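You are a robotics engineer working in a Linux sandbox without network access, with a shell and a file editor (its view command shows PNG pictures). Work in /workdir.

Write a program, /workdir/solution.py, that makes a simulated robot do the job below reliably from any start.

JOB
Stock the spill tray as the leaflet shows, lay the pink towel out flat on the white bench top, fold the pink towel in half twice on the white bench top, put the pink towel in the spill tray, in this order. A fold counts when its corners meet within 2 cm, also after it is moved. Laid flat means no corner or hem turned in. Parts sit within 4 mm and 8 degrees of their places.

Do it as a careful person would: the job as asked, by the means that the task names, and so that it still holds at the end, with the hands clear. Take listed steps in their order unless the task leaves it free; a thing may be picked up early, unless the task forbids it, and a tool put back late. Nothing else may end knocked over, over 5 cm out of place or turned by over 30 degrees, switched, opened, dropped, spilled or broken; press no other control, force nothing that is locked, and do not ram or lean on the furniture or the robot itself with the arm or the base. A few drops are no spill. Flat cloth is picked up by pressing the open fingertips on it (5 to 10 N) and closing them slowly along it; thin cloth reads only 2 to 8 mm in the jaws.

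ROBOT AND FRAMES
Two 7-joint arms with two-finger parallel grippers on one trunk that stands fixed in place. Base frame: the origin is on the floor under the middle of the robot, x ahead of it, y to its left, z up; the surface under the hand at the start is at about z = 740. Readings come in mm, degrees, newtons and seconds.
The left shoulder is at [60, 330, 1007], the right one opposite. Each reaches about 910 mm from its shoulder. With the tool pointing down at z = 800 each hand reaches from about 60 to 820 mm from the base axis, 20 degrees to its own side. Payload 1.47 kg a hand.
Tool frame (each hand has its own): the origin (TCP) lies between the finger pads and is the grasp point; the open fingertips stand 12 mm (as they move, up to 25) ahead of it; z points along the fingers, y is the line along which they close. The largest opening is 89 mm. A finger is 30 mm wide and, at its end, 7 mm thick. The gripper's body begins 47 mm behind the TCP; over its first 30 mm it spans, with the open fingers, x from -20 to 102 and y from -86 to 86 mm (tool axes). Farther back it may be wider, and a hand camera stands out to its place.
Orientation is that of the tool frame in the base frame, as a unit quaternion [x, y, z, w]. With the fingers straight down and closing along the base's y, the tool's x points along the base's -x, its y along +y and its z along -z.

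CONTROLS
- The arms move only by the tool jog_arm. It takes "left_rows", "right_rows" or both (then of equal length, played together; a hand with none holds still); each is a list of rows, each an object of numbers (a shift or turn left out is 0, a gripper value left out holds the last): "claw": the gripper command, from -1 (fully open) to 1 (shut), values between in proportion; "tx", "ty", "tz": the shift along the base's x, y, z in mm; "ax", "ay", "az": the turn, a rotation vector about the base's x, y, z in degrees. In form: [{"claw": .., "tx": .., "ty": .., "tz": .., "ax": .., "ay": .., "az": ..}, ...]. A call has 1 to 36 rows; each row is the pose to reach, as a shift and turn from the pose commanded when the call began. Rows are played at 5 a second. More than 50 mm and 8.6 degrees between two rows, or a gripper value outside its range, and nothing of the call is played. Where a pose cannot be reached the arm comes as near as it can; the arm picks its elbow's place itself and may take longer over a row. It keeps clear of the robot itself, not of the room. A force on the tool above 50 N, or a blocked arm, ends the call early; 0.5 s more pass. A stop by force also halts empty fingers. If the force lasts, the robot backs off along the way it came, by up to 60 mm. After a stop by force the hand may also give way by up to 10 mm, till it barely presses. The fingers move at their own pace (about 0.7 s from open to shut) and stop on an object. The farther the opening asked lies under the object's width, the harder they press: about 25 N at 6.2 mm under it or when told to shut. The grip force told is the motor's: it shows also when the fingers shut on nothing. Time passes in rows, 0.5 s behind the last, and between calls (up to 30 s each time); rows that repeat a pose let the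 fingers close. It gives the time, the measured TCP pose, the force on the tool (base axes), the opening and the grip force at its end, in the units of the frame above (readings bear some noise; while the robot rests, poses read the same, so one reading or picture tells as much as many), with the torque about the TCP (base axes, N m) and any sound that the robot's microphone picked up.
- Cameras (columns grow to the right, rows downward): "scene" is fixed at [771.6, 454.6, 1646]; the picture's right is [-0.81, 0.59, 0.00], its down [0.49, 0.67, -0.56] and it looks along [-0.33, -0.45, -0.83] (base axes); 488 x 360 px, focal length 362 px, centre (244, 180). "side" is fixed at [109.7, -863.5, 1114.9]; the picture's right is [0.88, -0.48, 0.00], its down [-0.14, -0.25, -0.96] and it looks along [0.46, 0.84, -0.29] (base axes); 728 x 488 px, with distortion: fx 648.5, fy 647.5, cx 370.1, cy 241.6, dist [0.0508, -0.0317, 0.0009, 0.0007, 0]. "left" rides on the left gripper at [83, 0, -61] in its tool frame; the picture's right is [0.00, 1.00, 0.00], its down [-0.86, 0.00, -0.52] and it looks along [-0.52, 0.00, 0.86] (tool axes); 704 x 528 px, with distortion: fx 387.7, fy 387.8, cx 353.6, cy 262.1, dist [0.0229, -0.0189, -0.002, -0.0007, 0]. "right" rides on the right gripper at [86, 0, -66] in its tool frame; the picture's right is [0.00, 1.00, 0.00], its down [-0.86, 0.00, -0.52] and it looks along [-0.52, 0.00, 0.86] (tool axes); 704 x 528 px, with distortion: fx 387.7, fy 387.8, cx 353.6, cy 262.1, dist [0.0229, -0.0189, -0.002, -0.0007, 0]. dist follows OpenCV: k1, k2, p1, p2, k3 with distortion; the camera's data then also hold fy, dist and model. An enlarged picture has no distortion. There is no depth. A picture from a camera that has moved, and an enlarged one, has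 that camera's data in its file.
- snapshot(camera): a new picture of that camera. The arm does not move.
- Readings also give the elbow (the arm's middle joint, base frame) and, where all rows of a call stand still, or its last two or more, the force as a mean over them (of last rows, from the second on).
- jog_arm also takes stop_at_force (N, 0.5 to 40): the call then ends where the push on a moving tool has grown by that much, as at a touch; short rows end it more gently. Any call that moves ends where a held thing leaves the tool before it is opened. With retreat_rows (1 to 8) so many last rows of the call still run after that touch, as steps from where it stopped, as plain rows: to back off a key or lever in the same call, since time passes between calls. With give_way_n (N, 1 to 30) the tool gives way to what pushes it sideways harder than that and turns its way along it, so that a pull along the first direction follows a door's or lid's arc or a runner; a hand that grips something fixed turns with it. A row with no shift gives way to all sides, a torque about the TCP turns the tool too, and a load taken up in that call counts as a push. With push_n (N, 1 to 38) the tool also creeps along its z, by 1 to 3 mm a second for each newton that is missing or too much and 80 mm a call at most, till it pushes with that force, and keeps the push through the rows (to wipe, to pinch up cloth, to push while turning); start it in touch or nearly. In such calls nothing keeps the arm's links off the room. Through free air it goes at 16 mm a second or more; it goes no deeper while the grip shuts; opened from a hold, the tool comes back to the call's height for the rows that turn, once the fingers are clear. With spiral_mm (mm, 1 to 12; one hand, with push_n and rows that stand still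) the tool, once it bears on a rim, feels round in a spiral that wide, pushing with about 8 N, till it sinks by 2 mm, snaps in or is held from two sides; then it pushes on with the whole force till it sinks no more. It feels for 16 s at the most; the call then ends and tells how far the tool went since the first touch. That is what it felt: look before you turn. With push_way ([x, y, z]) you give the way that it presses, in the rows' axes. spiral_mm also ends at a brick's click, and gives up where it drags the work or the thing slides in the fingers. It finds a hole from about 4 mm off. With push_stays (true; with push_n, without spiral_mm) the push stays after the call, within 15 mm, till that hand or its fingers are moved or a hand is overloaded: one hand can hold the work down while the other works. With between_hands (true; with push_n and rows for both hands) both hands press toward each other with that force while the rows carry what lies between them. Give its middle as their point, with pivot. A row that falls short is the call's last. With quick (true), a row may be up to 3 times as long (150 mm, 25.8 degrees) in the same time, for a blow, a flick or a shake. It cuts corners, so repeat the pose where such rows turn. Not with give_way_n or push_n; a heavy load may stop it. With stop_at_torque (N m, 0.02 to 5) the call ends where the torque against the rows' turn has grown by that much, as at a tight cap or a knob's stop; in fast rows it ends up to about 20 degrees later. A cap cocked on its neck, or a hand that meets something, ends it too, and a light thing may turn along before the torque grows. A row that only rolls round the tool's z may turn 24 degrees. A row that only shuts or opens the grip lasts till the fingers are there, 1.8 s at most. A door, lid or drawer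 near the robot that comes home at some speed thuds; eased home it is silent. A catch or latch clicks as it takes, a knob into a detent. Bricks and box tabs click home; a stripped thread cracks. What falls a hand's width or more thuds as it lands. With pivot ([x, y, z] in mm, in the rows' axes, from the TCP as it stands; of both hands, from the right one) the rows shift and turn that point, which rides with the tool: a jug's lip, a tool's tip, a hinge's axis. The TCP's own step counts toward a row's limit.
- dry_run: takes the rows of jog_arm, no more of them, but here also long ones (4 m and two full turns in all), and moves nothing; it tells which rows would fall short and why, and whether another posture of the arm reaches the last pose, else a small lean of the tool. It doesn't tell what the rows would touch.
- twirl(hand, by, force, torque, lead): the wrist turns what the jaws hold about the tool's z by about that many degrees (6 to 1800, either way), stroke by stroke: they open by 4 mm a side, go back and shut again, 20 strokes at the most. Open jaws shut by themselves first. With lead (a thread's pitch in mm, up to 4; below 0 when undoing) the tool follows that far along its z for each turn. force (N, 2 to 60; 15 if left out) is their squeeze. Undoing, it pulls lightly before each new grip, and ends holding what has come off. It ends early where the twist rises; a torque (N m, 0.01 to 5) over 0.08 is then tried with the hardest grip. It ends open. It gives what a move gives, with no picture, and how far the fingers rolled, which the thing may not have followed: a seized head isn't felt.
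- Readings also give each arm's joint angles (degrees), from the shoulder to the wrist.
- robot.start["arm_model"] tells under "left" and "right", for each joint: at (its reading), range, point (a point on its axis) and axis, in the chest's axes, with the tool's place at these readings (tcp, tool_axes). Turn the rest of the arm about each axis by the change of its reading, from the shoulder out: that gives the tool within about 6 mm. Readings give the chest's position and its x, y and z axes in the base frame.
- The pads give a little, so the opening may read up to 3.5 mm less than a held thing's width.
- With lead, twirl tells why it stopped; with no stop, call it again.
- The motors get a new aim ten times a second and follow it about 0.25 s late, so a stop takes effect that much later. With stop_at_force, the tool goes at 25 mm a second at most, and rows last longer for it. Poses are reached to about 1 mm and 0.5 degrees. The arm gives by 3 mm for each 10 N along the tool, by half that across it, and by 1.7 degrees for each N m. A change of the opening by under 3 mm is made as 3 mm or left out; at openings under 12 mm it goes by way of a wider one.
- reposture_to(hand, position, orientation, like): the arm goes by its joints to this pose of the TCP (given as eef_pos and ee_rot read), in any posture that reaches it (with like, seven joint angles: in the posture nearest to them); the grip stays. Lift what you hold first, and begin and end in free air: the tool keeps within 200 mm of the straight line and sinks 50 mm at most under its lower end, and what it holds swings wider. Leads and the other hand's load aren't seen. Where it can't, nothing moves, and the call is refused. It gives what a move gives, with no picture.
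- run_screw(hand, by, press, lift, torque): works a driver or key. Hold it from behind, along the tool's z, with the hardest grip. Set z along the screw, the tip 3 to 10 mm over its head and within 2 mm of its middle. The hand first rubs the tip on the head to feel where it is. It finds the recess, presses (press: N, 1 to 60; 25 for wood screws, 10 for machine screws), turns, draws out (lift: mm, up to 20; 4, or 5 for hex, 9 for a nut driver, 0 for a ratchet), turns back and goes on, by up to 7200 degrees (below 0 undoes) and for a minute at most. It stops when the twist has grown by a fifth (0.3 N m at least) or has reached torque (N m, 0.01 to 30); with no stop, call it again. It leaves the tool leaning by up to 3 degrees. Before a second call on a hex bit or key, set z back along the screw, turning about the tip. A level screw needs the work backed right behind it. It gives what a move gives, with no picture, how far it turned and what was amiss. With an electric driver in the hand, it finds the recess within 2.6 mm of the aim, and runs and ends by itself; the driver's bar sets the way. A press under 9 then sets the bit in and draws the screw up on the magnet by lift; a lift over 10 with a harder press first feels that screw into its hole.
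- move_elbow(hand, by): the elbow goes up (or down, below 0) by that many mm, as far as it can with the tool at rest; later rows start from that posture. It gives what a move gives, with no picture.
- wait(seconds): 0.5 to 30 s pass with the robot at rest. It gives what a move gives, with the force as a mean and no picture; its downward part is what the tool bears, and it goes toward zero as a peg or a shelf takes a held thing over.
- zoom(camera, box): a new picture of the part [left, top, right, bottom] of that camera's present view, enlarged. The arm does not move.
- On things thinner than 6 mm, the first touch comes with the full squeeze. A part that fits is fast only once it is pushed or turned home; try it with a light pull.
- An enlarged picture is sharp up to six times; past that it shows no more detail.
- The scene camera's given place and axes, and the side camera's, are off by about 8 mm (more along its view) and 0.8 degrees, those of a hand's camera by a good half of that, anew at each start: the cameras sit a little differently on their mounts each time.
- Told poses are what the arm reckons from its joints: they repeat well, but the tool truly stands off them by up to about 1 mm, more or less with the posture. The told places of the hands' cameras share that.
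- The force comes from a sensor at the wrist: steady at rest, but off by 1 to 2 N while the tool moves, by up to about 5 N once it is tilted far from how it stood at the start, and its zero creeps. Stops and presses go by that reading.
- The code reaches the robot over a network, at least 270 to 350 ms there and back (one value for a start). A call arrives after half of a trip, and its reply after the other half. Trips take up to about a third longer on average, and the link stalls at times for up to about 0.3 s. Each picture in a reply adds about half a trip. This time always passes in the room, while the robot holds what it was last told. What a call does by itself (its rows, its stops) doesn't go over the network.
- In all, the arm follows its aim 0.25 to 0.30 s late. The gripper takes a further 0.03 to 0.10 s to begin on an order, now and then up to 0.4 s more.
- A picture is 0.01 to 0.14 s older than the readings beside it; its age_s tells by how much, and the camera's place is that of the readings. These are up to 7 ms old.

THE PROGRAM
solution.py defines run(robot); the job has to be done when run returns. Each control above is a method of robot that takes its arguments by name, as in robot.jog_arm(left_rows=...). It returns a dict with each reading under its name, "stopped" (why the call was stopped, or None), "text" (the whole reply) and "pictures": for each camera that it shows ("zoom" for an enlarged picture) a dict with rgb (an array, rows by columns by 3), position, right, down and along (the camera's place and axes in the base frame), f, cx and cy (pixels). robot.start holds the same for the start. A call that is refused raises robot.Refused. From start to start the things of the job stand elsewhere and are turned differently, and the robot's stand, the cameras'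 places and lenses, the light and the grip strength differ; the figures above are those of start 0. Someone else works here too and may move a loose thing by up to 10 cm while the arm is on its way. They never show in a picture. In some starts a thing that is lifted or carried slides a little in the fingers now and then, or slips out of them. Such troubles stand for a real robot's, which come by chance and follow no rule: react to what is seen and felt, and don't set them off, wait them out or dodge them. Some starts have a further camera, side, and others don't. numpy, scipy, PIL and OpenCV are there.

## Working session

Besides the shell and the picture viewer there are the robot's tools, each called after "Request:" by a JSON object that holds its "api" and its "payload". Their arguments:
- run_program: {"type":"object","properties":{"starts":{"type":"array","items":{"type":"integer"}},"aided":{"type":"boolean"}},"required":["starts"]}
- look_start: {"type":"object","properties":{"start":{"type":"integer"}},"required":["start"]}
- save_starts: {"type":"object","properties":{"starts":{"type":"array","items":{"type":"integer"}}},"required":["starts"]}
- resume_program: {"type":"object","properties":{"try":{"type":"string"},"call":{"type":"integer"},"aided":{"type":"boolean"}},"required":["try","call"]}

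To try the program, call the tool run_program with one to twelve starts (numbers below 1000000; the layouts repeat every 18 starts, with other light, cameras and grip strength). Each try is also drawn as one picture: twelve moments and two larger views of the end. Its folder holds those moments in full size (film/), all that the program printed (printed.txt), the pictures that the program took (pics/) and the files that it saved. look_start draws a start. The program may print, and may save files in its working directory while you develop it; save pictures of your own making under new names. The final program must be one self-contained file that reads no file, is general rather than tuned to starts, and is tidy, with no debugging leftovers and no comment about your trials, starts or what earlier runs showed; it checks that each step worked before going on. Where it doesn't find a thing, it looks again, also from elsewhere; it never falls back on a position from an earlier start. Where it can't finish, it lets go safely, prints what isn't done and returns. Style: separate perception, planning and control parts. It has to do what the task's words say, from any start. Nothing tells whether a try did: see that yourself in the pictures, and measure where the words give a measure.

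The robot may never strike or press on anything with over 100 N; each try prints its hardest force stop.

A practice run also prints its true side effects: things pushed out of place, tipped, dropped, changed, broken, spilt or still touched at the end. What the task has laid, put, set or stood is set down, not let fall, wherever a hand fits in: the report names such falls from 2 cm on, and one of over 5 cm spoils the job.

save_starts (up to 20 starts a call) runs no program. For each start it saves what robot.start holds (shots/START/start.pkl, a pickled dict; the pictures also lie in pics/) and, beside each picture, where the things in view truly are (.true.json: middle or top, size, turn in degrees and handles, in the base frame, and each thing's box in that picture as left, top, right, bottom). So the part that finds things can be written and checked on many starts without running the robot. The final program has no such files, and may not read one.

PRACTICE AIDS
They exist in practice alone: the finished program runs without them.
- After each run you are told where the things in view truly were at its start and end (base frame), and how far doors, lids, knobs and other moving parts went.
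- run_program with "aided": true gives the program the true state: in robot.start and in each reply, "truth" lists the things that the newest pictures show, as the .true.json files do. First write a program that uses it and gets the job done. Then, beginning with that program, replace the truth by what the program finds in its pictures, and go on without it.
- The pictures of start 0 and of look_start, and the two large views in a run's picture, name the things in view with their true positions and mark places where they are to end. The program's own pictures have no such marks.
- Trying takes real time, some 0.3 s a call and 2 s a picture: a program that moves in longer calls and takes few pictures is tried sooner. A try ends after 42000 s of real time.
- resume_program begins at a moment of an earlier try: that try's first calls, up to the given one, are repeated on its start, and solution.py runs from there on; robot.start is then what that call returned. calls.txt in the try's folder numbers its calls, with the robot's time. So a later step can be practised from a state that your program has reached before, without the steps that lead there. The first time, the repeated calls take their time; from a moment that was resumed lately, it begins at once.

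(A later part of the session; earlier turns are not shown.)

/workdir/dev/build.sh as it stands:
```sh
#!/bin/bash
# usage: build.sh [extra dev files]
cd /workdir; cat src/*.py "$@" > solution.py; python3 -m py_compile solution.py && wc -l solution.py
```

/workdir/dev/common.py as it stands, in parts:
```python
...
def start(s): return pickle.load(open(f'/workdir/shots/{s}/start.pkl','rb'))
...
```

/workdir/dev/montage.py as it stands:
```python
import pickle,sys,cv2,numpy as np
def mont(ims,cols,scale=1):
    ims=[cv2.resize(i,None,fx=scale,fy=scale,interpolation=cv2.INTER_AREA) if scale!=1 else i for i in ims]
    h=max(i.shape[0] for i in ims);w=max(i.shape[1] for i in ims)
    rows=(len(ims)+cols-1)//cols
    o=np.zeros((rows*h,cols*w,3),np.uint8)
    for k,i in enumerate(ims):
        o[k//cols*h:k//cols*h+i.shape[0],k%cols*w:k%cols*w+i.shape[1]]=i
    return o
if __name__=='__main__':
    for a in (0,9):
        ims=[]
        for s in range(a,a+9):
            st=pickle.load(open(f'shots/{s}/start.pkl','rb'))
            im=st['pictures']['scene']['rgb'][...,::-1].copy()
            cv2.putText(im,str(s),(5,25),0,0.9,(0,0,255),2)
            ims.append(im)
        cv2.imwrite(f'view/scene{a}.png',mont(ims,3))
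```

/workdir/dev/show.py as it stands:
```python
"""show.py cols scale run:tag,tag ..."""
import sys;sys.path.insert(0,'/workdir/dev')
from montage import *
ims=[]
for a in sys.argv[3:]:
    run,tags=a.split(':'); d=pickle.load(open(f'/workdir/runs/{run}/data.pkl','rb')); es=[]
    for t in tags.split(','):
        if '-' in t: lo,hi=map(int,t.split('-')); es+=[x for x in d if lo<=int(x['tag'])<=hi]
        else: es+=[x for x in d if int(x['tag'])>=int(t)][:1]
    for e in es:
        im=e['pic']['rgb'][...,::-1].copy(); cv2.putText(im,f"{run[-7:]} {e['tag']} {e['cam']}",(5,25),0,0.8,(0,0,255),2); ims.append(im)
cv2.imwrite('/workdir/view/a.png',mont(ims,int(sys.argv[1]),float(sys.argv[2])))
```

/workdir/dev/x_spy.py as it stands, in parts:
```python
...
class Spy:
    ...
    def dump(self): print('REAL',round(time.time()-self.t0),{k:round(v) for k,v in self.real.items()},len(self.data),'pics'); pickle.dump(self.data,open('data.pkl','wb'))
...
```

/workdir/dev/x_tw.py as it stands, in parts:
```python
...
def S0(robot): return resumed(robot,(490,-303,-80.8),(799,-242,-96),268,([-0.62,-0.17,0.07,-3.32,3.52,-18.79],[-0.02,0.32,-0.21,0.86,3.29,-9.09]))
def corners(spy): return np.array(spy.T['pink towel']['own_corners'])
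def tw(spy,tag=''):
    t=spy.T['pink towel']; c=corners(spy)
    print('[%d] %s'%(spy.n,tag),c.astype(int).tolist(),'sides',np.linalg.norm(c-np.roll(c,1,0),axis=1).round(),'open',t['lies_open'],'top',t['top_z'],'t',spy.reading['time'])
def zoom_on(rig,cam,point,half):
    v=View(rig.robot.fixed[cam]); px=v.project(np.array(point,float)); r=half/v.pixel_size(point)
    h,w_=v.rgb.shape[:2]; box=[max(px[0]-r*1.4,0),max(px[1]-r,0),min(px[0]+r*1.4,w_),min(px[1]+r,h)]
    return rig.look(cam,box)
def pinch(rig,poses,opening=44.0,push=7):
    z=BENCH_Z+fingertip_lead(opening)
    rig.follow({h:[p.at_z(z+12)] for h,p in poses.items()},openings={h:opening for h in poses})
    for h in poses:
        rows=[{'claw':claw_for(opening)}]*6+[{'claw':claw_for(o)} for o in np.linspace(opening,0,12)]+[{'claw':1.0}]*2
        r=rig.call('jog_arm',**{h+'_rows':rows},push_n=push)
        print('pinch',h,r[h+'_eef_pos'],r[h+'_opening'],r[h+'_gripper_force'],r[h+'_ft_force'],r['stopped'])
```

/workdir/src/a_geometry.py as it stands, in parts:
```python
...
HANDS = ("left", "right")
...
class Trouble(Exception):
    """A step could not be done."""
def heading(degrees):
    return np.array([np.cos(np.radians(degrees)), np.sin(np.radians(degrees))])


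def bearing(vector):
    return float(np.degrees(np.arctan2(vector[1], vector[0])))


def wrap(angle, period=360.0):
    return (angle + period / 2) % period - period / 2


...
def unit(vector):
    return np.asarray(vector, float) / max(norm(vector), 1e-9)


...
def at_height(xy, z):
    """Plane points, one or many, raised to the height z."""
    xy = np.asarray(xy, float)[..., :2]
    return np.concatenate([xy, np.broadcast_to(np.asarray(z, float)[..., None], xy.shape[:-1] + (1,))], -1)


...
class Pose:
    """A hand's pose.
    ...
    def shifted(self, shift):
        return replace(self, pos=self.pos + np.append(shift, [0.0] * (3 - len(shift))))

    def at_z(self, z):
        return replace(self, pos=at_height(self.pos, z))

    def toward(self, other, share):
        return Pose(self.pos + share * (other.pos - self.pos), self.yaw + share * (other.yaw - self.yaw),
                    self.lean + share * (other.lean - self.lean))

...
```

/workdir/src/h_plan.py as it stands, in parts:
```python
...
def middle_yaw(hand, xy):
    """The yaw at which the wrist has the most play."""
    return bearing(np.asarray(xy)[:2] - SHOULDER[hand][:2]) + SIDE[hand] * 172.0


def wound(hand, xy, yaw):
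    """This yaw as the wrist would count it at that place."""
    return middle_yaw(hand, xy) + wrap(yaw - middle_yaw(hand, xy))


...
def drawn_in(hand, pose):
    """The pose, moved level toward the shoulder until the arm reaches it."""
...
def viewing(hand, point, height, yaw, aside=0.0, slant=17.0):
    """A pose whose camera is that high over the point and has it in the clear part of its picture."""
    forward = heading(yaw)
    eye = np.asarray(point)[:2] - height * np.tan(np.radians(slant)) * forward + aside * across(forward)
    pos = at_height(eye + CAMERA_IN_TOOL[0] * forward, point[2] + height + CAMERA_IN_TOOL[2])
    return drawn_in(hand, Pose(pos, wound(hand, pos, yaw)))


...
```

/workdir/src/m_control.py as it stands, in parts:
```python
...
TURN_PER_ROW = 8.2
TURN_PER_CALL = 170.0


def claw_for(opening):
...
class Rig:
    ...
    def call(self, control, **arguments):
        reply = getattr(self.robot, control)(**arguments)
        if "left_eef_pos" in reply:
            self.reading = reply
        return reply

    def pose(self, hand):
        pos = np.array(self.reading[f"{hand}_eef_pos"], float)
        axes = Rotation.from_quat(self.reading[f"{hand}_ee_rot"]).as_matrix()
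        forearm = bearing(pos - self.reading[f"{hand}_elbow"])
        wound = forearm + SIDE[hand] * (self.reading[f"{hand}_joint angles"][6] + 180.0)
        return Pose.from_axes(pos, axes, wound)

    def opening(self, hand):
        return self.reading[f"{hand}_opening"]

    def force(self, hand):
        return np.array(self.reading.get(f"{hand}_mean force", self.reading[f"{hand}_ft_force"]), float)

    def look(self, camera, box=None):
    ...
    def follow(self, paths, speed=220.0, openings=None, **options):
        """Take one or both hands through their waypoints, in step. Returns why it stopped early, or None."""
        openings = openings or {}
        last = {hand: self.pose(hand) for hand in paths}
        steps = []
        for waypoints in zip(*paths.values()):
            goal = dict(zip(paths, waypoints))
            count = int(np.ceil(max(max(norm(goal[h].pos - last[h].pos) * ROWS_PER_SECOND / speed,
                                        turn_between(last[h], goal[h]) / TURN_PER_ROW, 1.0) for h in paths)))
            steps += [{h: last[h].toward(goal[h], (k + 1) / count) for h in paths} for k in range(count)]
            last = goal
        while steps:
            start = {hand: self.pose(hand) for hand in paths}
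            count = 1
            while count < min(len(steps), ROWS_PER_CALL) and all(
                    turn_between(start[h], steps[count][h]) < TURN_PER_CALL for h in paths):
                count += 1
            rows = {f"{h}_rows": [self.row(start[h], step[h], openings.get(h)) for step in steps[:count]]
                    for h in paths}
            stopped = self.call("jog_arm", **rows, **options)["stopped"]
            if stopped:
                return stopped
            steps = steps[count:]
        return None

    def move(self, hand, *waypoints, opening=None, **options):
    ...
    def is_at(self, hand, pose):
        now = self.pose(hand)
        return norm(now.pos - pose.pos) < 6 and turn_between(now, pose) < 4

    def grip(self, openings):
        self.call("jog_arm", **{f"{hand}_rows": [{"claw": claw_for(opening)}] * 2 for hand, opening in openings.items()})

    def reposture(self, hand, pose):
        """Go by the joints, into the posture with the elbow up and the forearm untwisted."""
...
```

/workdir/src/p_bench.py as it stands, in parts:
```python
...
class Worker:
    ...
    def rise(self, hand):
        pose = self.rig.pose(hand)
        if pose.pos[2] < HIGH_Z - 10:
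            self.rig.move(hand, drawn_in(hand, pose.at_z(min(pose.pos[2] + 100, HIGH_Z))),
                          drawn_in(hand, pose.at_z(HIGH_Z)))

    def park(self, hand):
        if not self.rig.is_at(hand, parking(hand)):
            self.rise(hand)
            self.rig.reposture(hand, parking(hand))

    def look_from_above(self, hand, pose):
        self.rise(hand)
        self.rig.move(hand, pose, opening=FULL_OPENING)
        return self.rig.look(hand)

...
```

View /workdir/view/a.png

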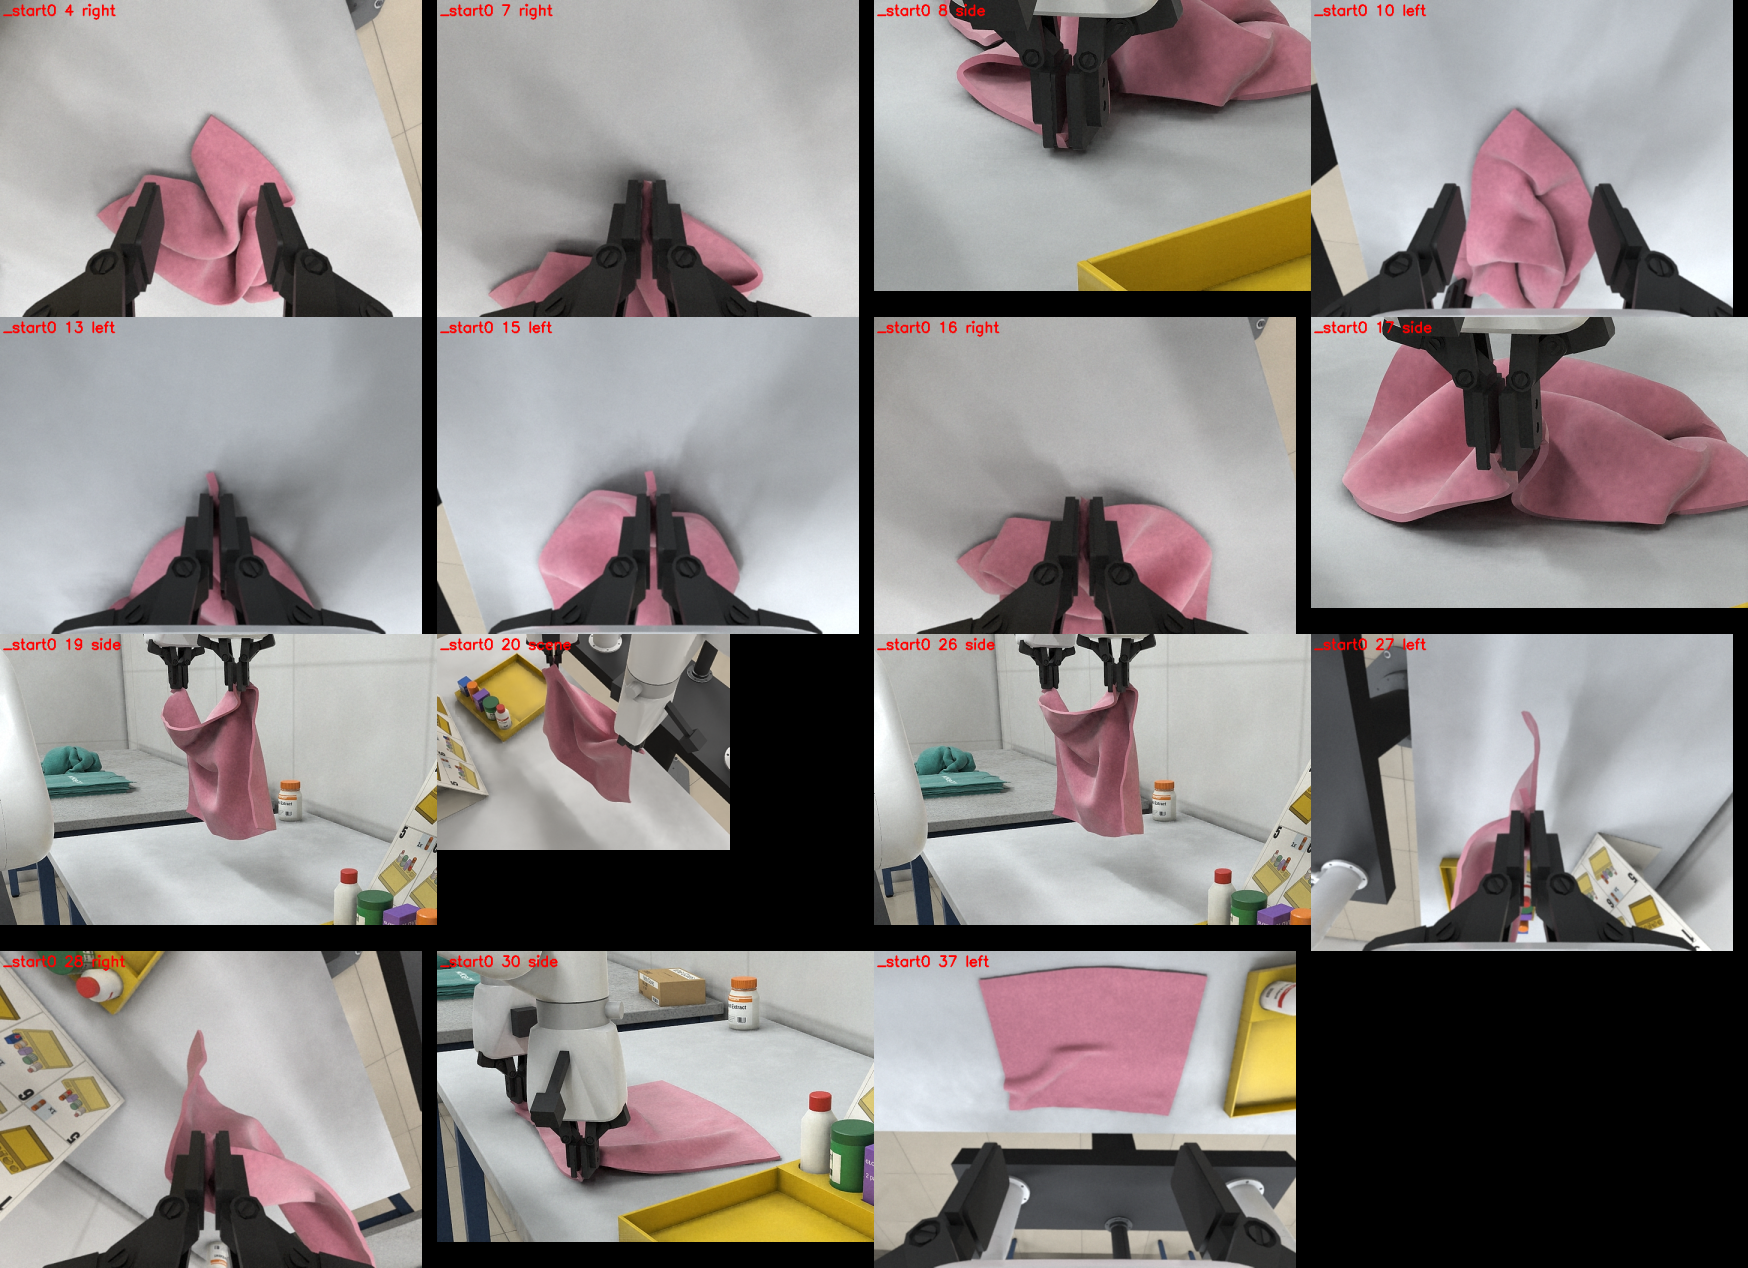

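```bash
cd /workdir; tail -3 runs/006_start0/calls.txt; cat > dev/x_e2.py <<'E'
def arc(a,b,h,n=14):
    out=[]
    for t in np.linspace(0,np.pi,n+1)[1:]:
        p=a.toward(b,(1-np.cos(t))/2); out.append(p.shifted([0,0,h*np.sin(t)]))
    return out
def run(robot):
    spy,w,rig=S0(robot)
    try:
        spy.fixed={c:rig.call('snapshot',camera=c)['pictures'][c] for c in('side','scene')}
        tw(spy); c=corners(spy)[:,:2]
        pr=Pose(at_height(c[2]+18*heading(45),850),wound('right',c[2],45))
        pl=Pose(at_height(c[3]+18*heading(-45),850),wound('left',c[3],-45))
        rig.follow({'left':[pl.at_z(1000),pl],'right':[pr.at_z(1000),pr]})
        pinch(rig,{'right':pr,'left':pl})
        L=Pose(np.array([480,270,1080.]),pl.yaw); R=Pose(np.array([480,-50,1080.]),pr.yaw)
        rig.follow({'left':[pl.at_z(820),L],'right':[pr.at_z(820),R]},speed=150); zoom_on(rig,'side',[480,100,950],250); tw(spy)
        for k in range(12):
            L=L.shifted([0,3]); R=R.shifted([0,-3]); rig.follow({'left':[L]*3,'right':[R]*3})
            print(L.pos[1]-R.pos[1],rig.force('left'),rig.force('right'),rig.opening('left'),rig.opening('right'))
            if abs(rig.force('left')[1]-rig.force('right')[1])>5: break
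        zoom_on(rig,'side',[480,100,950],250); tw(spy)
        L=Pose(np.array([480,110+175,1080.]),pl.yaw); R=Pose(np.array([480,110-175,1080.]),pr.yaw)
        rig.follow({'left':[L.shifted([160,0,-10]),L.shifted([160,0,-50]),L.shifted([-150,0,-305])],'right':[R.shifted([160,0,-10]),R.shifted([160,0,-50]),R.shifted([-150,0,-305])]},speed=120)
        rig.grip({'left':40,'right':40})
        rig.follow({h:[rig.pose(h).shifted([0,0,100])] for h in HANDS}); zoom_on(rig,'side',[480,100,780],200); tw(spy,'flat')
        c=corners(spy)[:,:2]
        # fold: far corners 1 (right), 0 (left) to 2, 3
        u=unit(c[2]+c[3]-c[0]-c[1]); v=unit(c[0]-c[1])
        pr=Pose(at_height(c[1]+13*u+13*v,850),wound('right',c[1],bearing(u+v))); tr=Pose(at_height(c[2]-13*u+13*v,776),pr.yaw)
        pl=Pose(at_height(c[0]+12*u-20*v,850),wound('left',c[0],bearing(-v))); tl=Pose(at_height(c[3]-12*u-20*v,776),pl.yaw)
        rig.follow({'left':[pl],'right':[pr]})
        pinch(rig,{'right':pr,'left':pl}); rig.look('left'); rig.look('right')
        A={'left':arc(rig.pose('left'),tl,100),'right':arc(rig.pose('right'),tr,100)}
        rig.follow({h:a[:7] for h,a in A.items()},speed=120); zoom_on(rig,'side',[470,0,800],130); tw(spy)
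        rig.follow({h:a[7:] for h,a in A.items()},speed=120); zoom_on(rig,'side',[380,0,780],100); tw(spy); rig.look('left'); rig.look('right')
        rig.grip({'left':44,'right':44}); zoom_on(rig,'side',[380,0,780],100); tw(spy)
        rig.follow({h:[rig.pose(h).shifted([0,0,100])] for h in HANDS}); zoom_on(rig,'side',[380,0,780],130); tw(spy,'fold1')
        w.park('right')
        w.look_from_above('left',viewing('left',[420,100,740],400,180)); tw(spy)
    except Exception: traceback.print_exc(file=__import__('sys').stdout)
    spy.dump()
E
dev/build.sh dev/x_spy.py dev/x_tw.py dev/x_e2.py
```

```text
223 421.3 s jog_arm
224 424.8 s jog_arm
225 425.1 s snapshot
1334 solution.py
```

Request:
{"api": "resume_program", "payload": {"try": "006_start0", "call": 224, "aided": true}}

```text
start 0: the program ran to its end; ended at 510 s after 39 calls; force stops 0; side effects: none; picture: runs/007_start0/film.png
truly, at the start (base frame, mm): spill tray middle [490.0, -303.0, 756.0], turned -81.0 degrees; disinfectant bottle middle [702.0, 285.0, 796.0], turned -88.0 degrees; absorbent shaker middle [304.0, 374.0, 785.0], turned -3.0 degrees; glove pack middle [615.0, 338.0, 782.0], turned 157.0 degrees; waste bag roll middle [610.0, 0.0, 787.0], turned -9.0 degrees; wipe pack middle [514.0, 270.0, 777.0], turned 22.0 degrees; pink towel middle [468.0, 81.0, 760.0], its own corners [[483.0, 97.0, 743.0], [551.0, -11.0, 743.0], [387.0, -33.0, 743.0], [435.0, 246.0, 743.0]], 34% lying open; white bench top top [628.0, -30.0, 740.0], turned -90.0 degrees; spill tray top [456.0, -308.0, 744.0], turned -81.0 degrees; leaflet middle [799.0, -242.0, 873.0], turned -96.0 degrees
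truly, at the end (base frame, mm): spill tray middle [490.0, -303.0, 756.0], turned -81.0 degrees; disinfectant bottle middle [572.0, -193.0, 800.0], turned 117.0 degrees; absorbent shaker middle [580.0, -245.0, 789.0], turned -163.0 degrees; glove pack middle [588.0, -295.0, 786.0], turned -81.0 degrees; waste bag roll middle [595.0, -337.0, 791.0], turned -135.0 degrees; wipe pack middle [602.0, -382.0, 781.0], turned -170.0 degrees; pink towel middle [592.0, 124.0, 755.0], its own corners [[644.0, 305.0, 743.0], [655.0, -47.0, 745.0], [503.0, -35.0, 743.0], [588.0, 309.0, 746.0]], 36% lying open; white bench top top [628.0, -30.0, 740.0], turned -90.0 degrees; spill tray top [456.0, -308.0, 744.0], turned -81.0 degrees
```

```bash
cd /workdir; cat runs/007_start0/log.txt; python3 dev/show.py 4 0.6 007_start0:3-40
```

```text
[2]  [[590, 284, 743], [596, -92, 744], [324, -81, 744], [336, 277, 743]] sides [254. 376. 272. 358.] open 0.93 top 762.0 t 424.8
pinch right [337.8, -67.4, 767.7] 5.3 15.5 [-0.1, 0.7, 5.7] None
pinch left [350.9, 263.3, 767.4] 4.4 24.3 [-2.1, -1.5, 11.1] None
[9]  [[472, 292, 828], [491, -72, 829], [468, -62, 1070], [463, 286, 1069]] sides [241. 364. 242. 348.] open 0.17 top 1070.0 t 450.1
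326.0 [-0.  -0.4 -0.2] [-0.3  0.5 -0.1] 4.4 5.3
332.0 [ 0.1 -2.  -0. ] [-0.2  2.1 -0.1] 4.4 5.3
338.0 [ 0.1 -4.5 -0.1] [-0.3  4.5  0. ] 4.4 5.3
[13]  [[488, 293, 829], [509, -72, 830], [469, -68, 1073], [465, 291, 1072]] sides [244. 366. 246. 359.] open 0.16 top 1073.0 t 455.1
[17] flat [[631, 277, 743], [644, -68, 743], [561, -52, 743], [590, 296, 777]] sides [ 57. 345.  85. 351.] open 0.31 top 794.0 t 462.0
pinch right [632.1, -49.7, 775.5] 7.9 16.9 [-0.2, 1.0, 7.0] None
pinch left [620.9, 258.5, 773.5] 15.6 21.0 [-0.8, -0.9, 6.7] None
[26]  [[604, 297, 802], [655, -57, 744], [566, -62, 799], [597, 303, 836]] sides [ 35. 362. 105. 368.] open 0.26 top 875.0 t 487.6
[28]  [[618, 307, 743], [640, -56, 745], [530, -51, 743], [590, 309, 747]] sides [ 28. 364. 110. 365.] open 0.31 top 789.0 t 490.4
[32]  [[634, 307, 743], [652, -47, 745], [505, -36, 743], [584, 309, 746]] sides [ 50. 354. 147. 354.] open 0.35 top 791.0 t 494.5
[34] fold1 [[644, 305, 743], [655, -47, 745], [503, -35, 743], [588, 309, 746]] sides [ 56. 352. 152. 354.] open 0.36 top 791.0 t 496.5
[39]  [[644, 305, 743], [655, -47, 745], [503, -35, 743], [588, 309, 746]] sides [ 56. 352. 152. 354.] open 0.36 top 791.0 t 509.4
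REAL 303 {'snapshot': 20, 'jog_arm': 265, 'zoom': 14, 'reposture_to': 3} 14 pics
```

View /workdir/view/a.png

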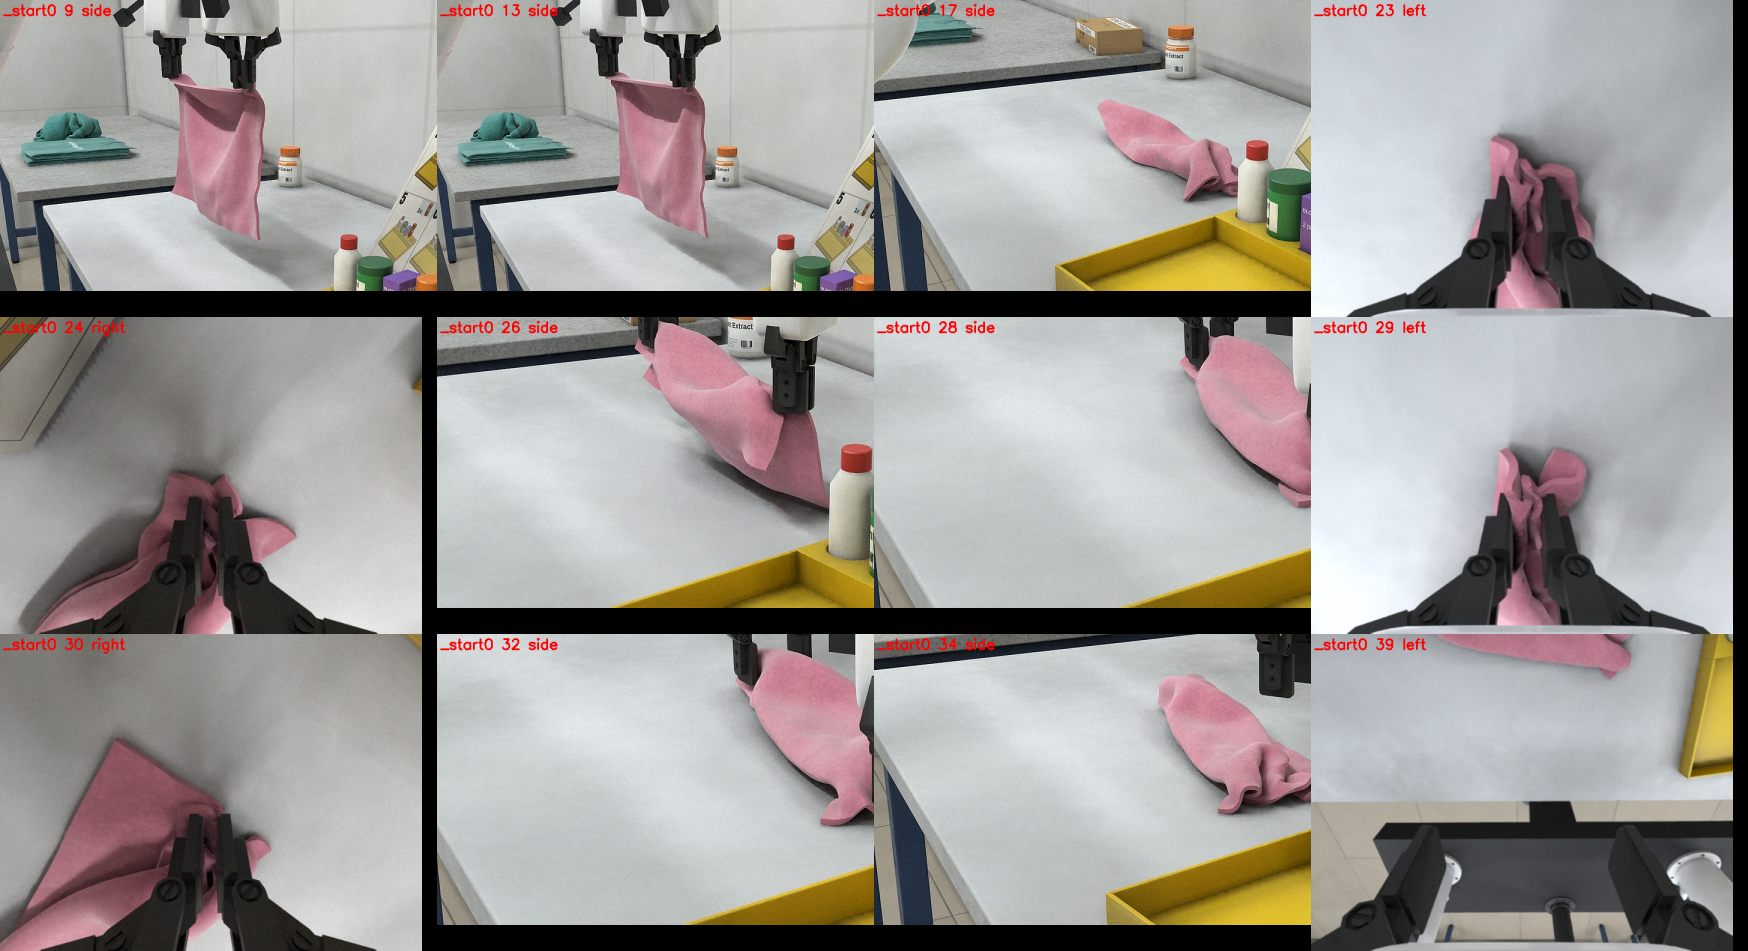

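```bash
cd /workdir; python3 - <<'E'
s=open('dev/x_e2.py').read()
s=s.replace("[1])>5: break","[1])>2.5: break")
s=s.replace("        L=Pose(np.array([480,110+175,1080.]),pl.yaw); R=Pose(np.array([480,110-175,1080.]),pr.yaw)\n","")
s=s.replace("; zoom_on(rig,'side',[480,100,950],250); tw(spy)\n        for k","\n        for k").replace("        zoom_on(rig,'side',[480,100,950],250); tw(spy)\n","")
open('dev/x_e2.py','w').write(s)
E
dev/build.sh dev/x_spy.py dev/x_tw.py dev/x_e2.py
```

```text
1332 solution.py
```

Request:
{"api": "resume_program", "payload": {"try": "006_start0", "call": 224, "aided": true}}

```text
start 0: the program ran to its end; ended at 522 s after 36 calls; force stops 0; side effects: none; picture: runs/008_start0/film.png
truly, at the start (base frame, mm): spill tray middle [490.0, -303.0, 756.0], turned -81.0 degrees; disinfectant bottle middle [702.0, 285.0, 796.0], turned -88.0 degrees; absorbent shaker middle [304.0, 374.0, 785.0], turned -3.0 degrees; glove pack middle [615.0, 338.0, 782.0], turned 157.0 degrees; waste bag roll middle [610.0, 0.0, 787.0], turned -9.0 degrees; wipe pack middle [514.0, 270.0, 777.0], turned 22.0 degrees; pink towel middle [468.0, 81.0, 760.0], its own corners [[483.0, 97.0, 743.0], [551.0, -11.0, 743.0], [387.0, -33.0, 743.0], [435.0, 246.0, 743.0]], 34% lying open; white bench top top [628.0, -30.0, 740.0], turned -90.0 degrees; spill tray top [456.0, -308.0, 744.0], turned -81.0 degrees; leaflet middle [799.0, -242.0, 873.0], turned -96.0 degrees
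truly, at the end (base frame, mm): spill tray middle [490.0, -303.0, 756.0], turned -81.0 degrees; disinfectant bottle middle [572.0, -193.0, 800.0], turned 117.0 degrees; absorbent shaker middle [580.0, -245.0, 789.0], turned -163.0 degrees; glove pack middle [588.0, -295.0, 786.0], turned -81.0 degrees; waste bag roll middle [595.0, -337.0, 791.0], turned -135.0 degrees; wipe pack middle [602.0, -382.0, 781.0], turned -170.0 degrees; pink towel middle [568.0, 112.0, 755.0], its own corners [[569.0, 284.0, 763.0], [595.0, -68.0, 759.0], [609.0, -59.0, 743.0], [554.0, 293.0, 743.0]], 34% lying open; white bench top top [628.0, -30.0, 740.0], turned -90.0 degrees; spill tray top [456.0, -308.0, 744.0], turned -81.0 degrees
```

```bash
cd /workdir; cat runs/008_start0/log.txt; python3 dev/show.py 4 0.6 008_start0:3-40
```

```text
[2]  [[590, 284, 743], [596, -92, 744], [324, -81, 744], [336, 277, 743]] sides [254. 376. 272. 358.] open 0.93 top 762.0 t 424.8
pinch right [337.8, -67.3, 767.8] 5.3 15.2 [0.6, -0.6, 6.1] None
pinch left [351.0, 263.1, 768.0] 4.4 24.6 [-0.4, -2.2, 7.0] None
326.0 [ 0.1 -0.7 -0.2] [-0.1  0.8 -0.1] 4.4 5.3
332.0 [ 0.1 -2.1 -0.2] [-0.2  2.1 -0.2] 4.4 5.3
[14] flat [[669, 283, 743], [660, -63, 743], [575, -58, 743], [572, 286, 747]] sides [ 97. 346.  85. 344.] open 0.41 top 784.0 t 467.0
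pinch right [649.1, -47.3, 773.2] 11.2 25.1 [0.7, 1.3, 7.3] None
pinch left [659.6, 263.3, 771.4] 7.9 24.9 [0.0, -0.6, 7.7] None
[23]  [[610, 285, 803], [614, -68, 839], [612, -66, 743], [576, 297, 745]] sides [ 68. 355.  96. 365.] open 0.26 top 869.0 t 498.2
[25]  [[577, 284, 752], [586, -65, 751], [599, -68, 743], [569, 295, 744]] sides [ 16. 349.  16. 364.] open 0.25 top 783.0 t 501.0
[29]  [[565, 283, 757], [591, -59, 750], [600, -58, 743], [556, 294, 743]] sides [ 20. 343.  11. 355.] open 0.27 top 789.0 t 505.2
[31] fold1 [[569, 284, 763], [595, -68, 759], [609, -59, 743], [554, 293, 743]] sides [ 27. 353.  23. 356.] open 0.34 top 785.0 t 507.3
[36]  [[569, 284, 763], [595, -68, 759], [609, -59, 743], [554, 293, 743]] sides [ 27. 353.  23. 356.] open 0.34 top 785.0 t 521.7
REAL 321 {'snapshot': 22, 'jog_arm': 284, 'zoom': 11, 'reposture_to': 3} 12 pics
```

View /workdir/view/a.png

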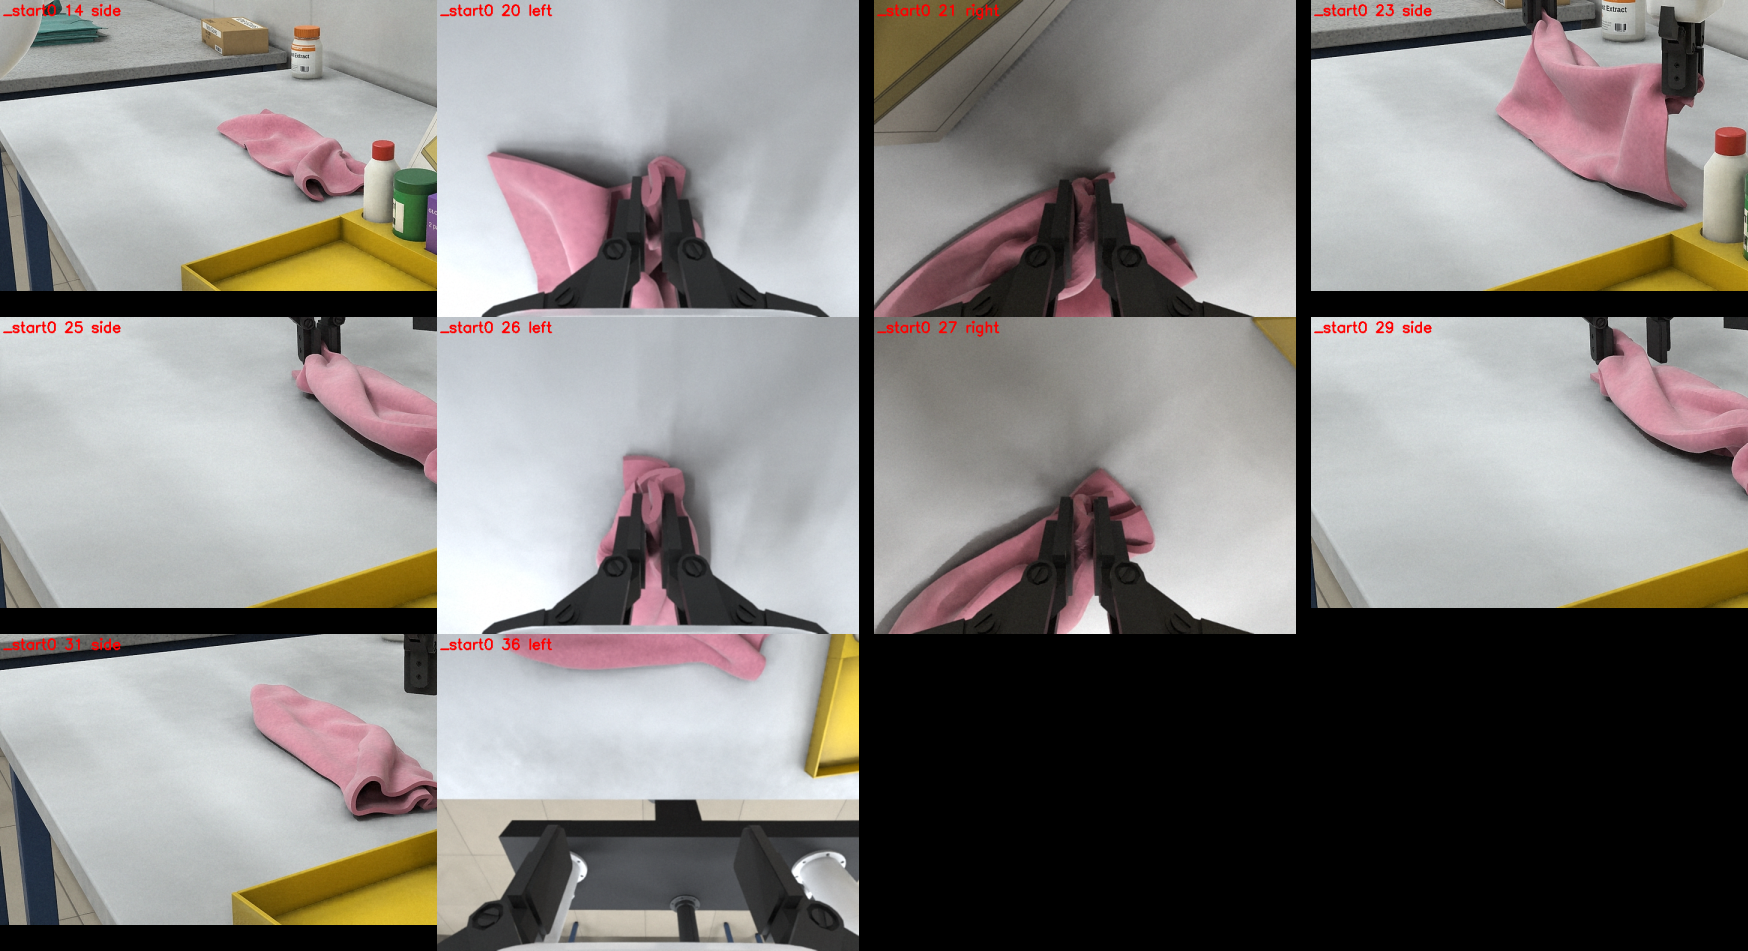

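```bash
cd /workdir; sed -n 230,242p runs/008_start0/calls.txt; python3 - <<'E'
import pickle
d=pickle.load(open('runs/008_start0/data.pkl','rb'))
for e in d:
    if e['tag']=='14': print(e['reading'])
E
```

```text
230 447.3 s jog_arm
231 454.2 s jog_arm
232 457.4 s jog_arm
233 458.9 s jog_arm
234 460.4 s jog_arm
235 462.7 s jog_arm
236 464.4 s jog_arm
237 467.0 s jog_arm
238 467.4 s zoom
239 472.6 s jog_arm
240 476.9 s jog_arm
241 478.2 s jog_arm
242 484.9 s jog_arm
{'stopped': None, 'time': 467.0, 'left_eef_pos': [640.9, 276.9, 1102.0], 'left_ee_rot': [0.383, 0.924, -0.001, 0.0], 'left_ft_force': [0.2, -0.2, 0.0], 'left_torque': [0.02, 0.02, 0.01], 'left_opening': 39.6, 'left_gripper_force': 0.0, 'left_joint angles': [-3.8, 25.2, 13.8, 61.8, -5.8, 93.7, 143.2], 'left_elbow': [232.1, 329.0, 1250.2], 'right_eef_pos': [616.6, -57.5, 1075.6], 'right_ee_rot': [-0.38, 0.925, 0.001, 0.004], 'right_ft_force': [0.2, 0.4, 0.0], 'right_torque': [-0.06, 0.02, -0.01], 'right_opening': 40.0, 'right_gripper_force': 0.0, 'right_joint angles': [175.2, -60.2, -82.8, 48.4, -71.0, 113.9, -175.1], 'right_elbow': [315.0, -299.0, 1158.0], 'right hand out of reach, approached as far as the arm can': 'row 1 (row 1: joint 1, 7 at its end (1 is at the shoulder); short by 28.0 mm and 0.0 degrees)', "left joints allow a turn about the tool's z of": [330.0, -30.0], "right joints allow a turn about the tool's z of": [350.0, 0.0], 'chest position': [0.1, 0.2, 1006.9], 'chest axes': [[1.0, 0.0, 0.0], [0.0, 1.0, 0.0], [0.0, 0.0, 1.0]]}
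```

```bash
cd /workdir; python3 - <<'E'
import pickle,numpy as np
np.set_printoptions(suppress=True,linewidth=200,precision=0)
for run in ('006_start0','008_start0','005_start3'):
    d=pickle.load(open(f'runs/{run}/data.pkl','rb')); last=None
    print(run)
    for e in d[:34]:
        r=e['reading']; j=r['right_joint angles']
        if last is None or np.abs(np.array(j)-last).max()>8: print(e['tag'],np.array(r['right_eef_pos']),np.array(j),np.array(r['right_elbow']),[v for k,v in r.items() if 'reach' in k])
        last=np.array(j)
s=pickle.load(open('shots/0/start.pkl','rb'))
import json; print(json.dumps(s['arm_model']['right']))
E
```

```text
006_start0
1 [ 340. -480. 1099.] [-27. -31.  -1. 124.  -0.  87.  -8.] [ -34. -283. 1286.] []
4 [397. -18. 850.] [-61. -42.  96. 125.  50.  60. 133.] [   9. -130. 1222.] []
7 [399. -18. 768.] [-71. -47. 111. 126.  60.  52. 127.] [  31.  -99. 1193.] []
15 [396. -19. 816.] [-64. -44. 102. 126.  53.  57. 131.] [  14. -117. 1210.] []
19 [ 479.  -30. 1120.] [-84. -33.  91.  79.  33.  98. 139.] [  95. -165. 1252.] []
30 [351. -51. 780.] [-54. -54.  97. 137.  68.  60. 123.] [ -40. -105. 1174.] []
37 [ 340. -480. 1100.] [-28. -30.  -0. 123.  -0.  87.  -8.] [ -32. -282. 1286.] []
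008_start0
1 [ 340. -480. 1100.] [-28. -30.  -0. 123.  -0.  87.  -8.] [ -32. -282. 1286.] []
14 [ 617.  -58. 1076.] [ 175.  -60.  -83.   48.  -71.  114. -175.] [ 315. -299. 1158.] ['row 1 (row 1: joint 1, 7 at its end (1 is at the shoulder); short by 28.0 mm and 0.0 degrees)']
20 [649. -47. 773.] [ 168.  -70. -116.   74.  -63.   72.  101.] [ 346. -341. 1088.] []
23 [617. -49. 870.] [ 164.  -60. -109.   80.  -56.   80.  102.] [ 325. -356. 1140.] []
25 [589. -44. 780.] [ 161.  -64. -113.   91.  -62.   68.  108.] [ 334. -372. 1116.] []
31 [588. -45. 877.] [ 160.  -57. -107.   88.  -55.   77.  105.] [ 315. -371. 1155.] []
36 [ 340. -480. 1100.] [-27. -31.  -1. 123.  -0.  87.  -8.] [ -33. -283. 1286.] []
005_start3
5 [ 340. -480. 1100.] [-27. -31.  -1. 124.  -0.  87.  -8.] [ -34. -284. 1286.] []
7 [ 367. -357. 1128.] [-47. -37.  27. 118.  16.  95.  96.] [ -17. -212. 1270.] []
9 [ 576. -305. 1060.] [-33.   9.  40.  93.  -6.  80.  47.] [ 152. -350. 1289.] []
12 [ 473. -196. 1139.] [-32. -10.  44.  96.   7.  91. -38.] [  66. -291. 1302.] []
14 [ 546. -274. 1059.] [ -29.    2.   36.  100.   -2.   79. -122.] [ 123. -329. 1298.] []
18 [ 340. -480. 1100.] [-27. -31.  -1. 124.  -0.  87.  -8.] [ -33. -282. 1286.] []
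29 [302. 135. 927.] [ 24.  16.  42. 108. -13.  60. -48.] [ 155. -249. 1277.] []
38 [ 576. -260.  951.] [  1.  10.   7. 107.  -1.  63. 100.] [ 164. -321. 1286.] []
42 [ 576. -260.  866.] [  2.  16.   6. 114.  -2.  50. 100.] [ 192. -320. 1273.] []
46 [ 574. -260.  940.] [ -1.  11.   9. 108.  -2.  61. 100.] [ 166. -323. 1285.] []
63 [408. 240. 923.] [ 40.  48.  35.  60. -26.  78.  10.] [ 232. -149. 1170.] []
70 [ 341. -480. 1100.] [-27. -31.  -1. 123.  -0.  87.  -8.] [ -33. -283. 1286.] []
76 [310. 231. 923.] [ 32.  40.  49.  81. -31.  73.   8.] [ 221. -183. 1210.] []
78 [311. 230. 866.] [ 32.  42.  47.  87. -33.  65.  10.] [ 231. -180. 1199.] []
85 [ 574. -316.  946.] [-15.  11.  18. 108.  -3.  63.  94.] [ 164. -341. 1286.] []
89 [ 582. -315.  861.] [-16.  18.  19. 114.  -8.  50. 100.] [ 197. -352. 1271.] []
93 [ 582. -314.  941.] [-16.  12.  19. 108.  -4.  61.  98.] [ 168. -343. 1284.] []
110 [508. 160. 921.] [ 27.  48.  38.  62. -28.  78.  46.] [ 265. -191. 1172.] []
112 [508. 159. 861.] [ 26.  50.  36.  69. -28.  70.  47.] [ 274. -193. 1162.] []
117 [ 587. -362.  944.] [-16.  13.  14. 105.  -3.  63.  95.] [ 173. -350. 1282.] []
121 [ 588. -361.  860.] [-18.  19.  16. 112.  -7.  50.  98.] [ 200. -361. 1268.] []
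125 [ 587. -361.  940.] [-18.  13.  15. 106.  -4.  62.  95.] [ 173. -351. 1281.] []
{"at": [-60.79, 35.95, 87.93, 102.06, -36.72, 79.03, -145.3], "range": [[-175.0, 175.0], [-116.0, 118.0], [-175.0, 175.0], [-3.0, 181.0], [-175.0, 175.0], [-95.0, 178.0], [-175.0, 175.0]], "point": [[60.0, -330.0, 0.0], [60.0, -330.0, 0.0], [143.9, -480.1, 237.2], [190.5, -455.9, 236.1], [503.0, -295.8, 232.1], [503.0, -295.8, 232.1], [565.5, -252.5, 135.1]], "axis": [[0.0, 0.0, 1.0], [0.8729, 0.488, 0.0], [0.2865, -0.5124, 0.8096], [-0.3633, 0.7238, 0.5867], [0.8071, 0.559, -0.1899], [-0.5695, 0.822, -0.0005], [0.0005, -0.0002, -1.0]], "slides": [false, false, false, false, false, false, false], "tcp": [565.6, -252.5, -14.7], "tool_axes": [[-1.0, -0.0002, -0.0005], [-0.0002, 1.0, -0.0002], [0.0005, -0.0002, -1.0]]}
```

```bash
cd /workdir; python3 - <<'E'
s=open('src/m_control.py').read()
s=s.replace("""            if stopped:
                return stopped
            steps = steps[count:]""","""            if stopped:
                return stopped
            if not all(self.is_at(hand, steps[count - 1][hand]) for hand in paths):
                return FELL_SHORT
            steps = steps[count:]""").replace("TURN_PER_CALL = 170.0\n","TURN_PER_CALL = 170.0\nFELL_SHORT = \"the arm fell short\"\n")
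open('src/m_control.py','w').write(s)
E
cat >> dev/x_tw.py <<'E'
def easy(hand,xy,way,z=850):
    m=middle_yaw(hand,xy); return Pose(at_height(xy,z),m+wrap(way-m,180))
def hover(w,poses):
    for h,p in poses.items():
        w.rise(h); w.rig.reposture(h,drawn_in(h,p.at_z(1050)))
    go(w.rig,{h:[p] for h,p in poses.items()})
def go(rig,paths,**k):
    s=rig.follow(paths,**k)
    if s: raise Trouble(s+str({a:b for a,b in rig.reading.items() if 'reach' in a or 'joint a' in a}))
def arc(a,b,h,n=14):
    return [a.toward(b,(1-np.cos(t))/2).shifted([0,0,h*np.sin(t)]) for t in np.linspace(0,np.pi,n+1)[1:]]
E
cat > dev/x_e2.py <<'E'
def run(robot):
    spy,w,rig=S0(robot)
    try:
        spy.fixed={c:rig.call('snapshot',camera=c)['pictures'][c] for c in('side','scene')}
        tw(spy); c=corners(spy)[:,:2]
        pr=easy('right',c[2]+18*heading(45),45); pl=easy('left',c[3]+18*heading(-45),-45)
        hover(w,{'left':pl,'right':pr})
        pinch(rig,{'right':pr,'left':pl})
        L=Pose(np.array([400,270,1060.]),pl.yaw); R=Pose(np.array([400,-50,1060.]),pr.yaw)
        go(rig,{'left':[pl.at_z(820),L],'right':[pr.at_z(820),R]},speed=150)
        for k in range(12):
            L=L.shifted([0,3]); R=R.shifted([0,-3]); rig.follow({'left':[L]*3,'right':[R]*3})
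            print(L.pos[1]-R.pos[1],rig.force('left'),rig.force('right'),rig.opening('left'),rig.opening('right'))
            if abs(rig.force('left')[1]-rig.force('right')[1])>1.5: break
        P=[[-100,0,-20],[-100,0,-50],[170,0,-270],[200,0,-288]]
        go(rig,{'left':[L.shifted(p) for p in P],'right':[R.shifted(p) for p in P]},speed=120); zoom_on(rig,'side',[520,0,780],150)
        rig.grip({'left':40,'right':40})
        rig.follow({h:[rig.pose(h).shifted([0,0,100])] for h in HANDS}); zoom_on(rig,'side',[480,100,780],200); tw(spy,'flat')
        if spy.T['pink towel']['lies_open']<0.9: raise Trouble('not flat')
        c=corners(spy)[:,:2]
        u=unit(c[0]+c[1]-c[2]-c[3]); v=unit(c[3]-c[2])
        pr=easy('right',c[2]+13*u+13*v,bearing(u+v)); tr=Pose(at_height(c[1]-13*u+13*v,776),pr.yaw)
        pl=easy('left',c[3]+12*u-20*v,bearing(-v)); tl=Pose(at_height(c[0]-12*u-20*v,776),pl.yaw)
        go(rig,{'left':[pl],'right':[pr]})
        pinch(rig,{'right':pr,'left':pl}); rig.look('left'); rig.look('right')
        A={'left':arc(rig.pose('left'),tl,100),'right':arc(rig.pose('right'),tr,100)}
        go(rig,{h:a[:7] for h,a in A.items()},speed=120); zoom_on(rig,'side',[470,0,800],130); tw(spy)
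        go(rig,{h:a[7:] for h,a in A.items()},speed=120); zoom_on(rig,'side',[380,0,780],100); tw(spy); rig.look('left'); rig.look('right')
        rig.grip({'left':44,'right':44}); zoom_on(rig,'side',[380,0,780],100); tw(spy)
        rig.follow({h:[rig.pose(h).shifted([0,0,100])] for h in HANDS}); zoom_on(rig,'side',[380,0,780],130); tw(spy,'fold1')
        w.park('right')
        w.look_from_above('left',viewing('left',[420,100,740],400,180)); tw(spy)
    except Exception: traceback.print_exc(file=__import__('sys').stdout)
    spy.dump()
E
dev/build.sh dev/x_spy.py dev/x_tw.py dev/x_e2.py
```

```text
1341 solution.py
```

Request:
{"api": "resume_program", "payload": {"try": "006_start0", "call": 224, "aided": true}}

```text
start 0: the program ran to its end; ended at 460 s after 15 calls; force stops 0; side effects: none; picture: runs/009_start0/film.png
truly, at the start (base frame, mm): spill tray middle [490.0, -303.0, 756.0], turned -81.0 degrees; disinfectant bottle middle [702.0, 285.0, 796.0], turned -88.0 degrees; absorbent shaker middle [304.0, 374.0, 785.0], turned -3.0 degrees; glove pack middle [615.0, 338.0, 782.0], turned 157.0 degrees; waste bag roll middle [610.0, 0.0, 787.0], turned -9.0 degrees; wipe pack middle [514.0, 270.0, 777.0], turned 22.0 degrees; pink towel middle [468.0, 81.0, 760.0], its own corners [[483.0, 97.0, 743.0], [551.0, -11.0, 743.0], [387.0, -33.0, 743.0], [435.0, 246.0, 743.0]], 34% lying open; white bench top top [628.0, -30.0, 740.0], turned -90.0 degrees; spill tray top [456.0, -308.0, 744.0], turned -81.0 degrees; leaflet middle [799.0, -242.0, 873.0], turned -96.0 degrees
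truly, at the end (base frame, mm): spill tray middle [490.0, -303.0, 756.0], turned -81.0 degrees; disinfectant bottle middle [572.0, -193.0, 800.0], turned 117.0 degrees; absorbent shaker middle [580.0, -245.0, 789.0], turned -163.0 degrees; glove pack middle [588.0, -295.0, 786.0], turned -81.0 degrees; waste bag roll middle [595.0, -337.0, 791.0], turned -135.0 degrees; wipe pack middle [602.0, -382.0, 781.0], turned -170.0 degrees; pink towel middle [521.0, 111.0, 745.0], its own corners [[392.0, 298.0, 743.0], [404.0, -80.0, 743.0], [597.0, -70.0, 763.0], [586.0, 290.0, 766.0]], 84% lying open; white bench top top [628.0, -30.0, 740.0], turned -90.0 degrees; spill tray top [456.0, -308.0, 744.0], turned -81.0 degrees; leaflet middle [799.0, -242.0, 873.0], turned -96.0 degrees; reagent jar cap middle [898.0, 580.0, 837.0], turned -75.0 degrees; reagent jar middle [898.0, 580.0, 791.0], turned -75.0 degrees
```

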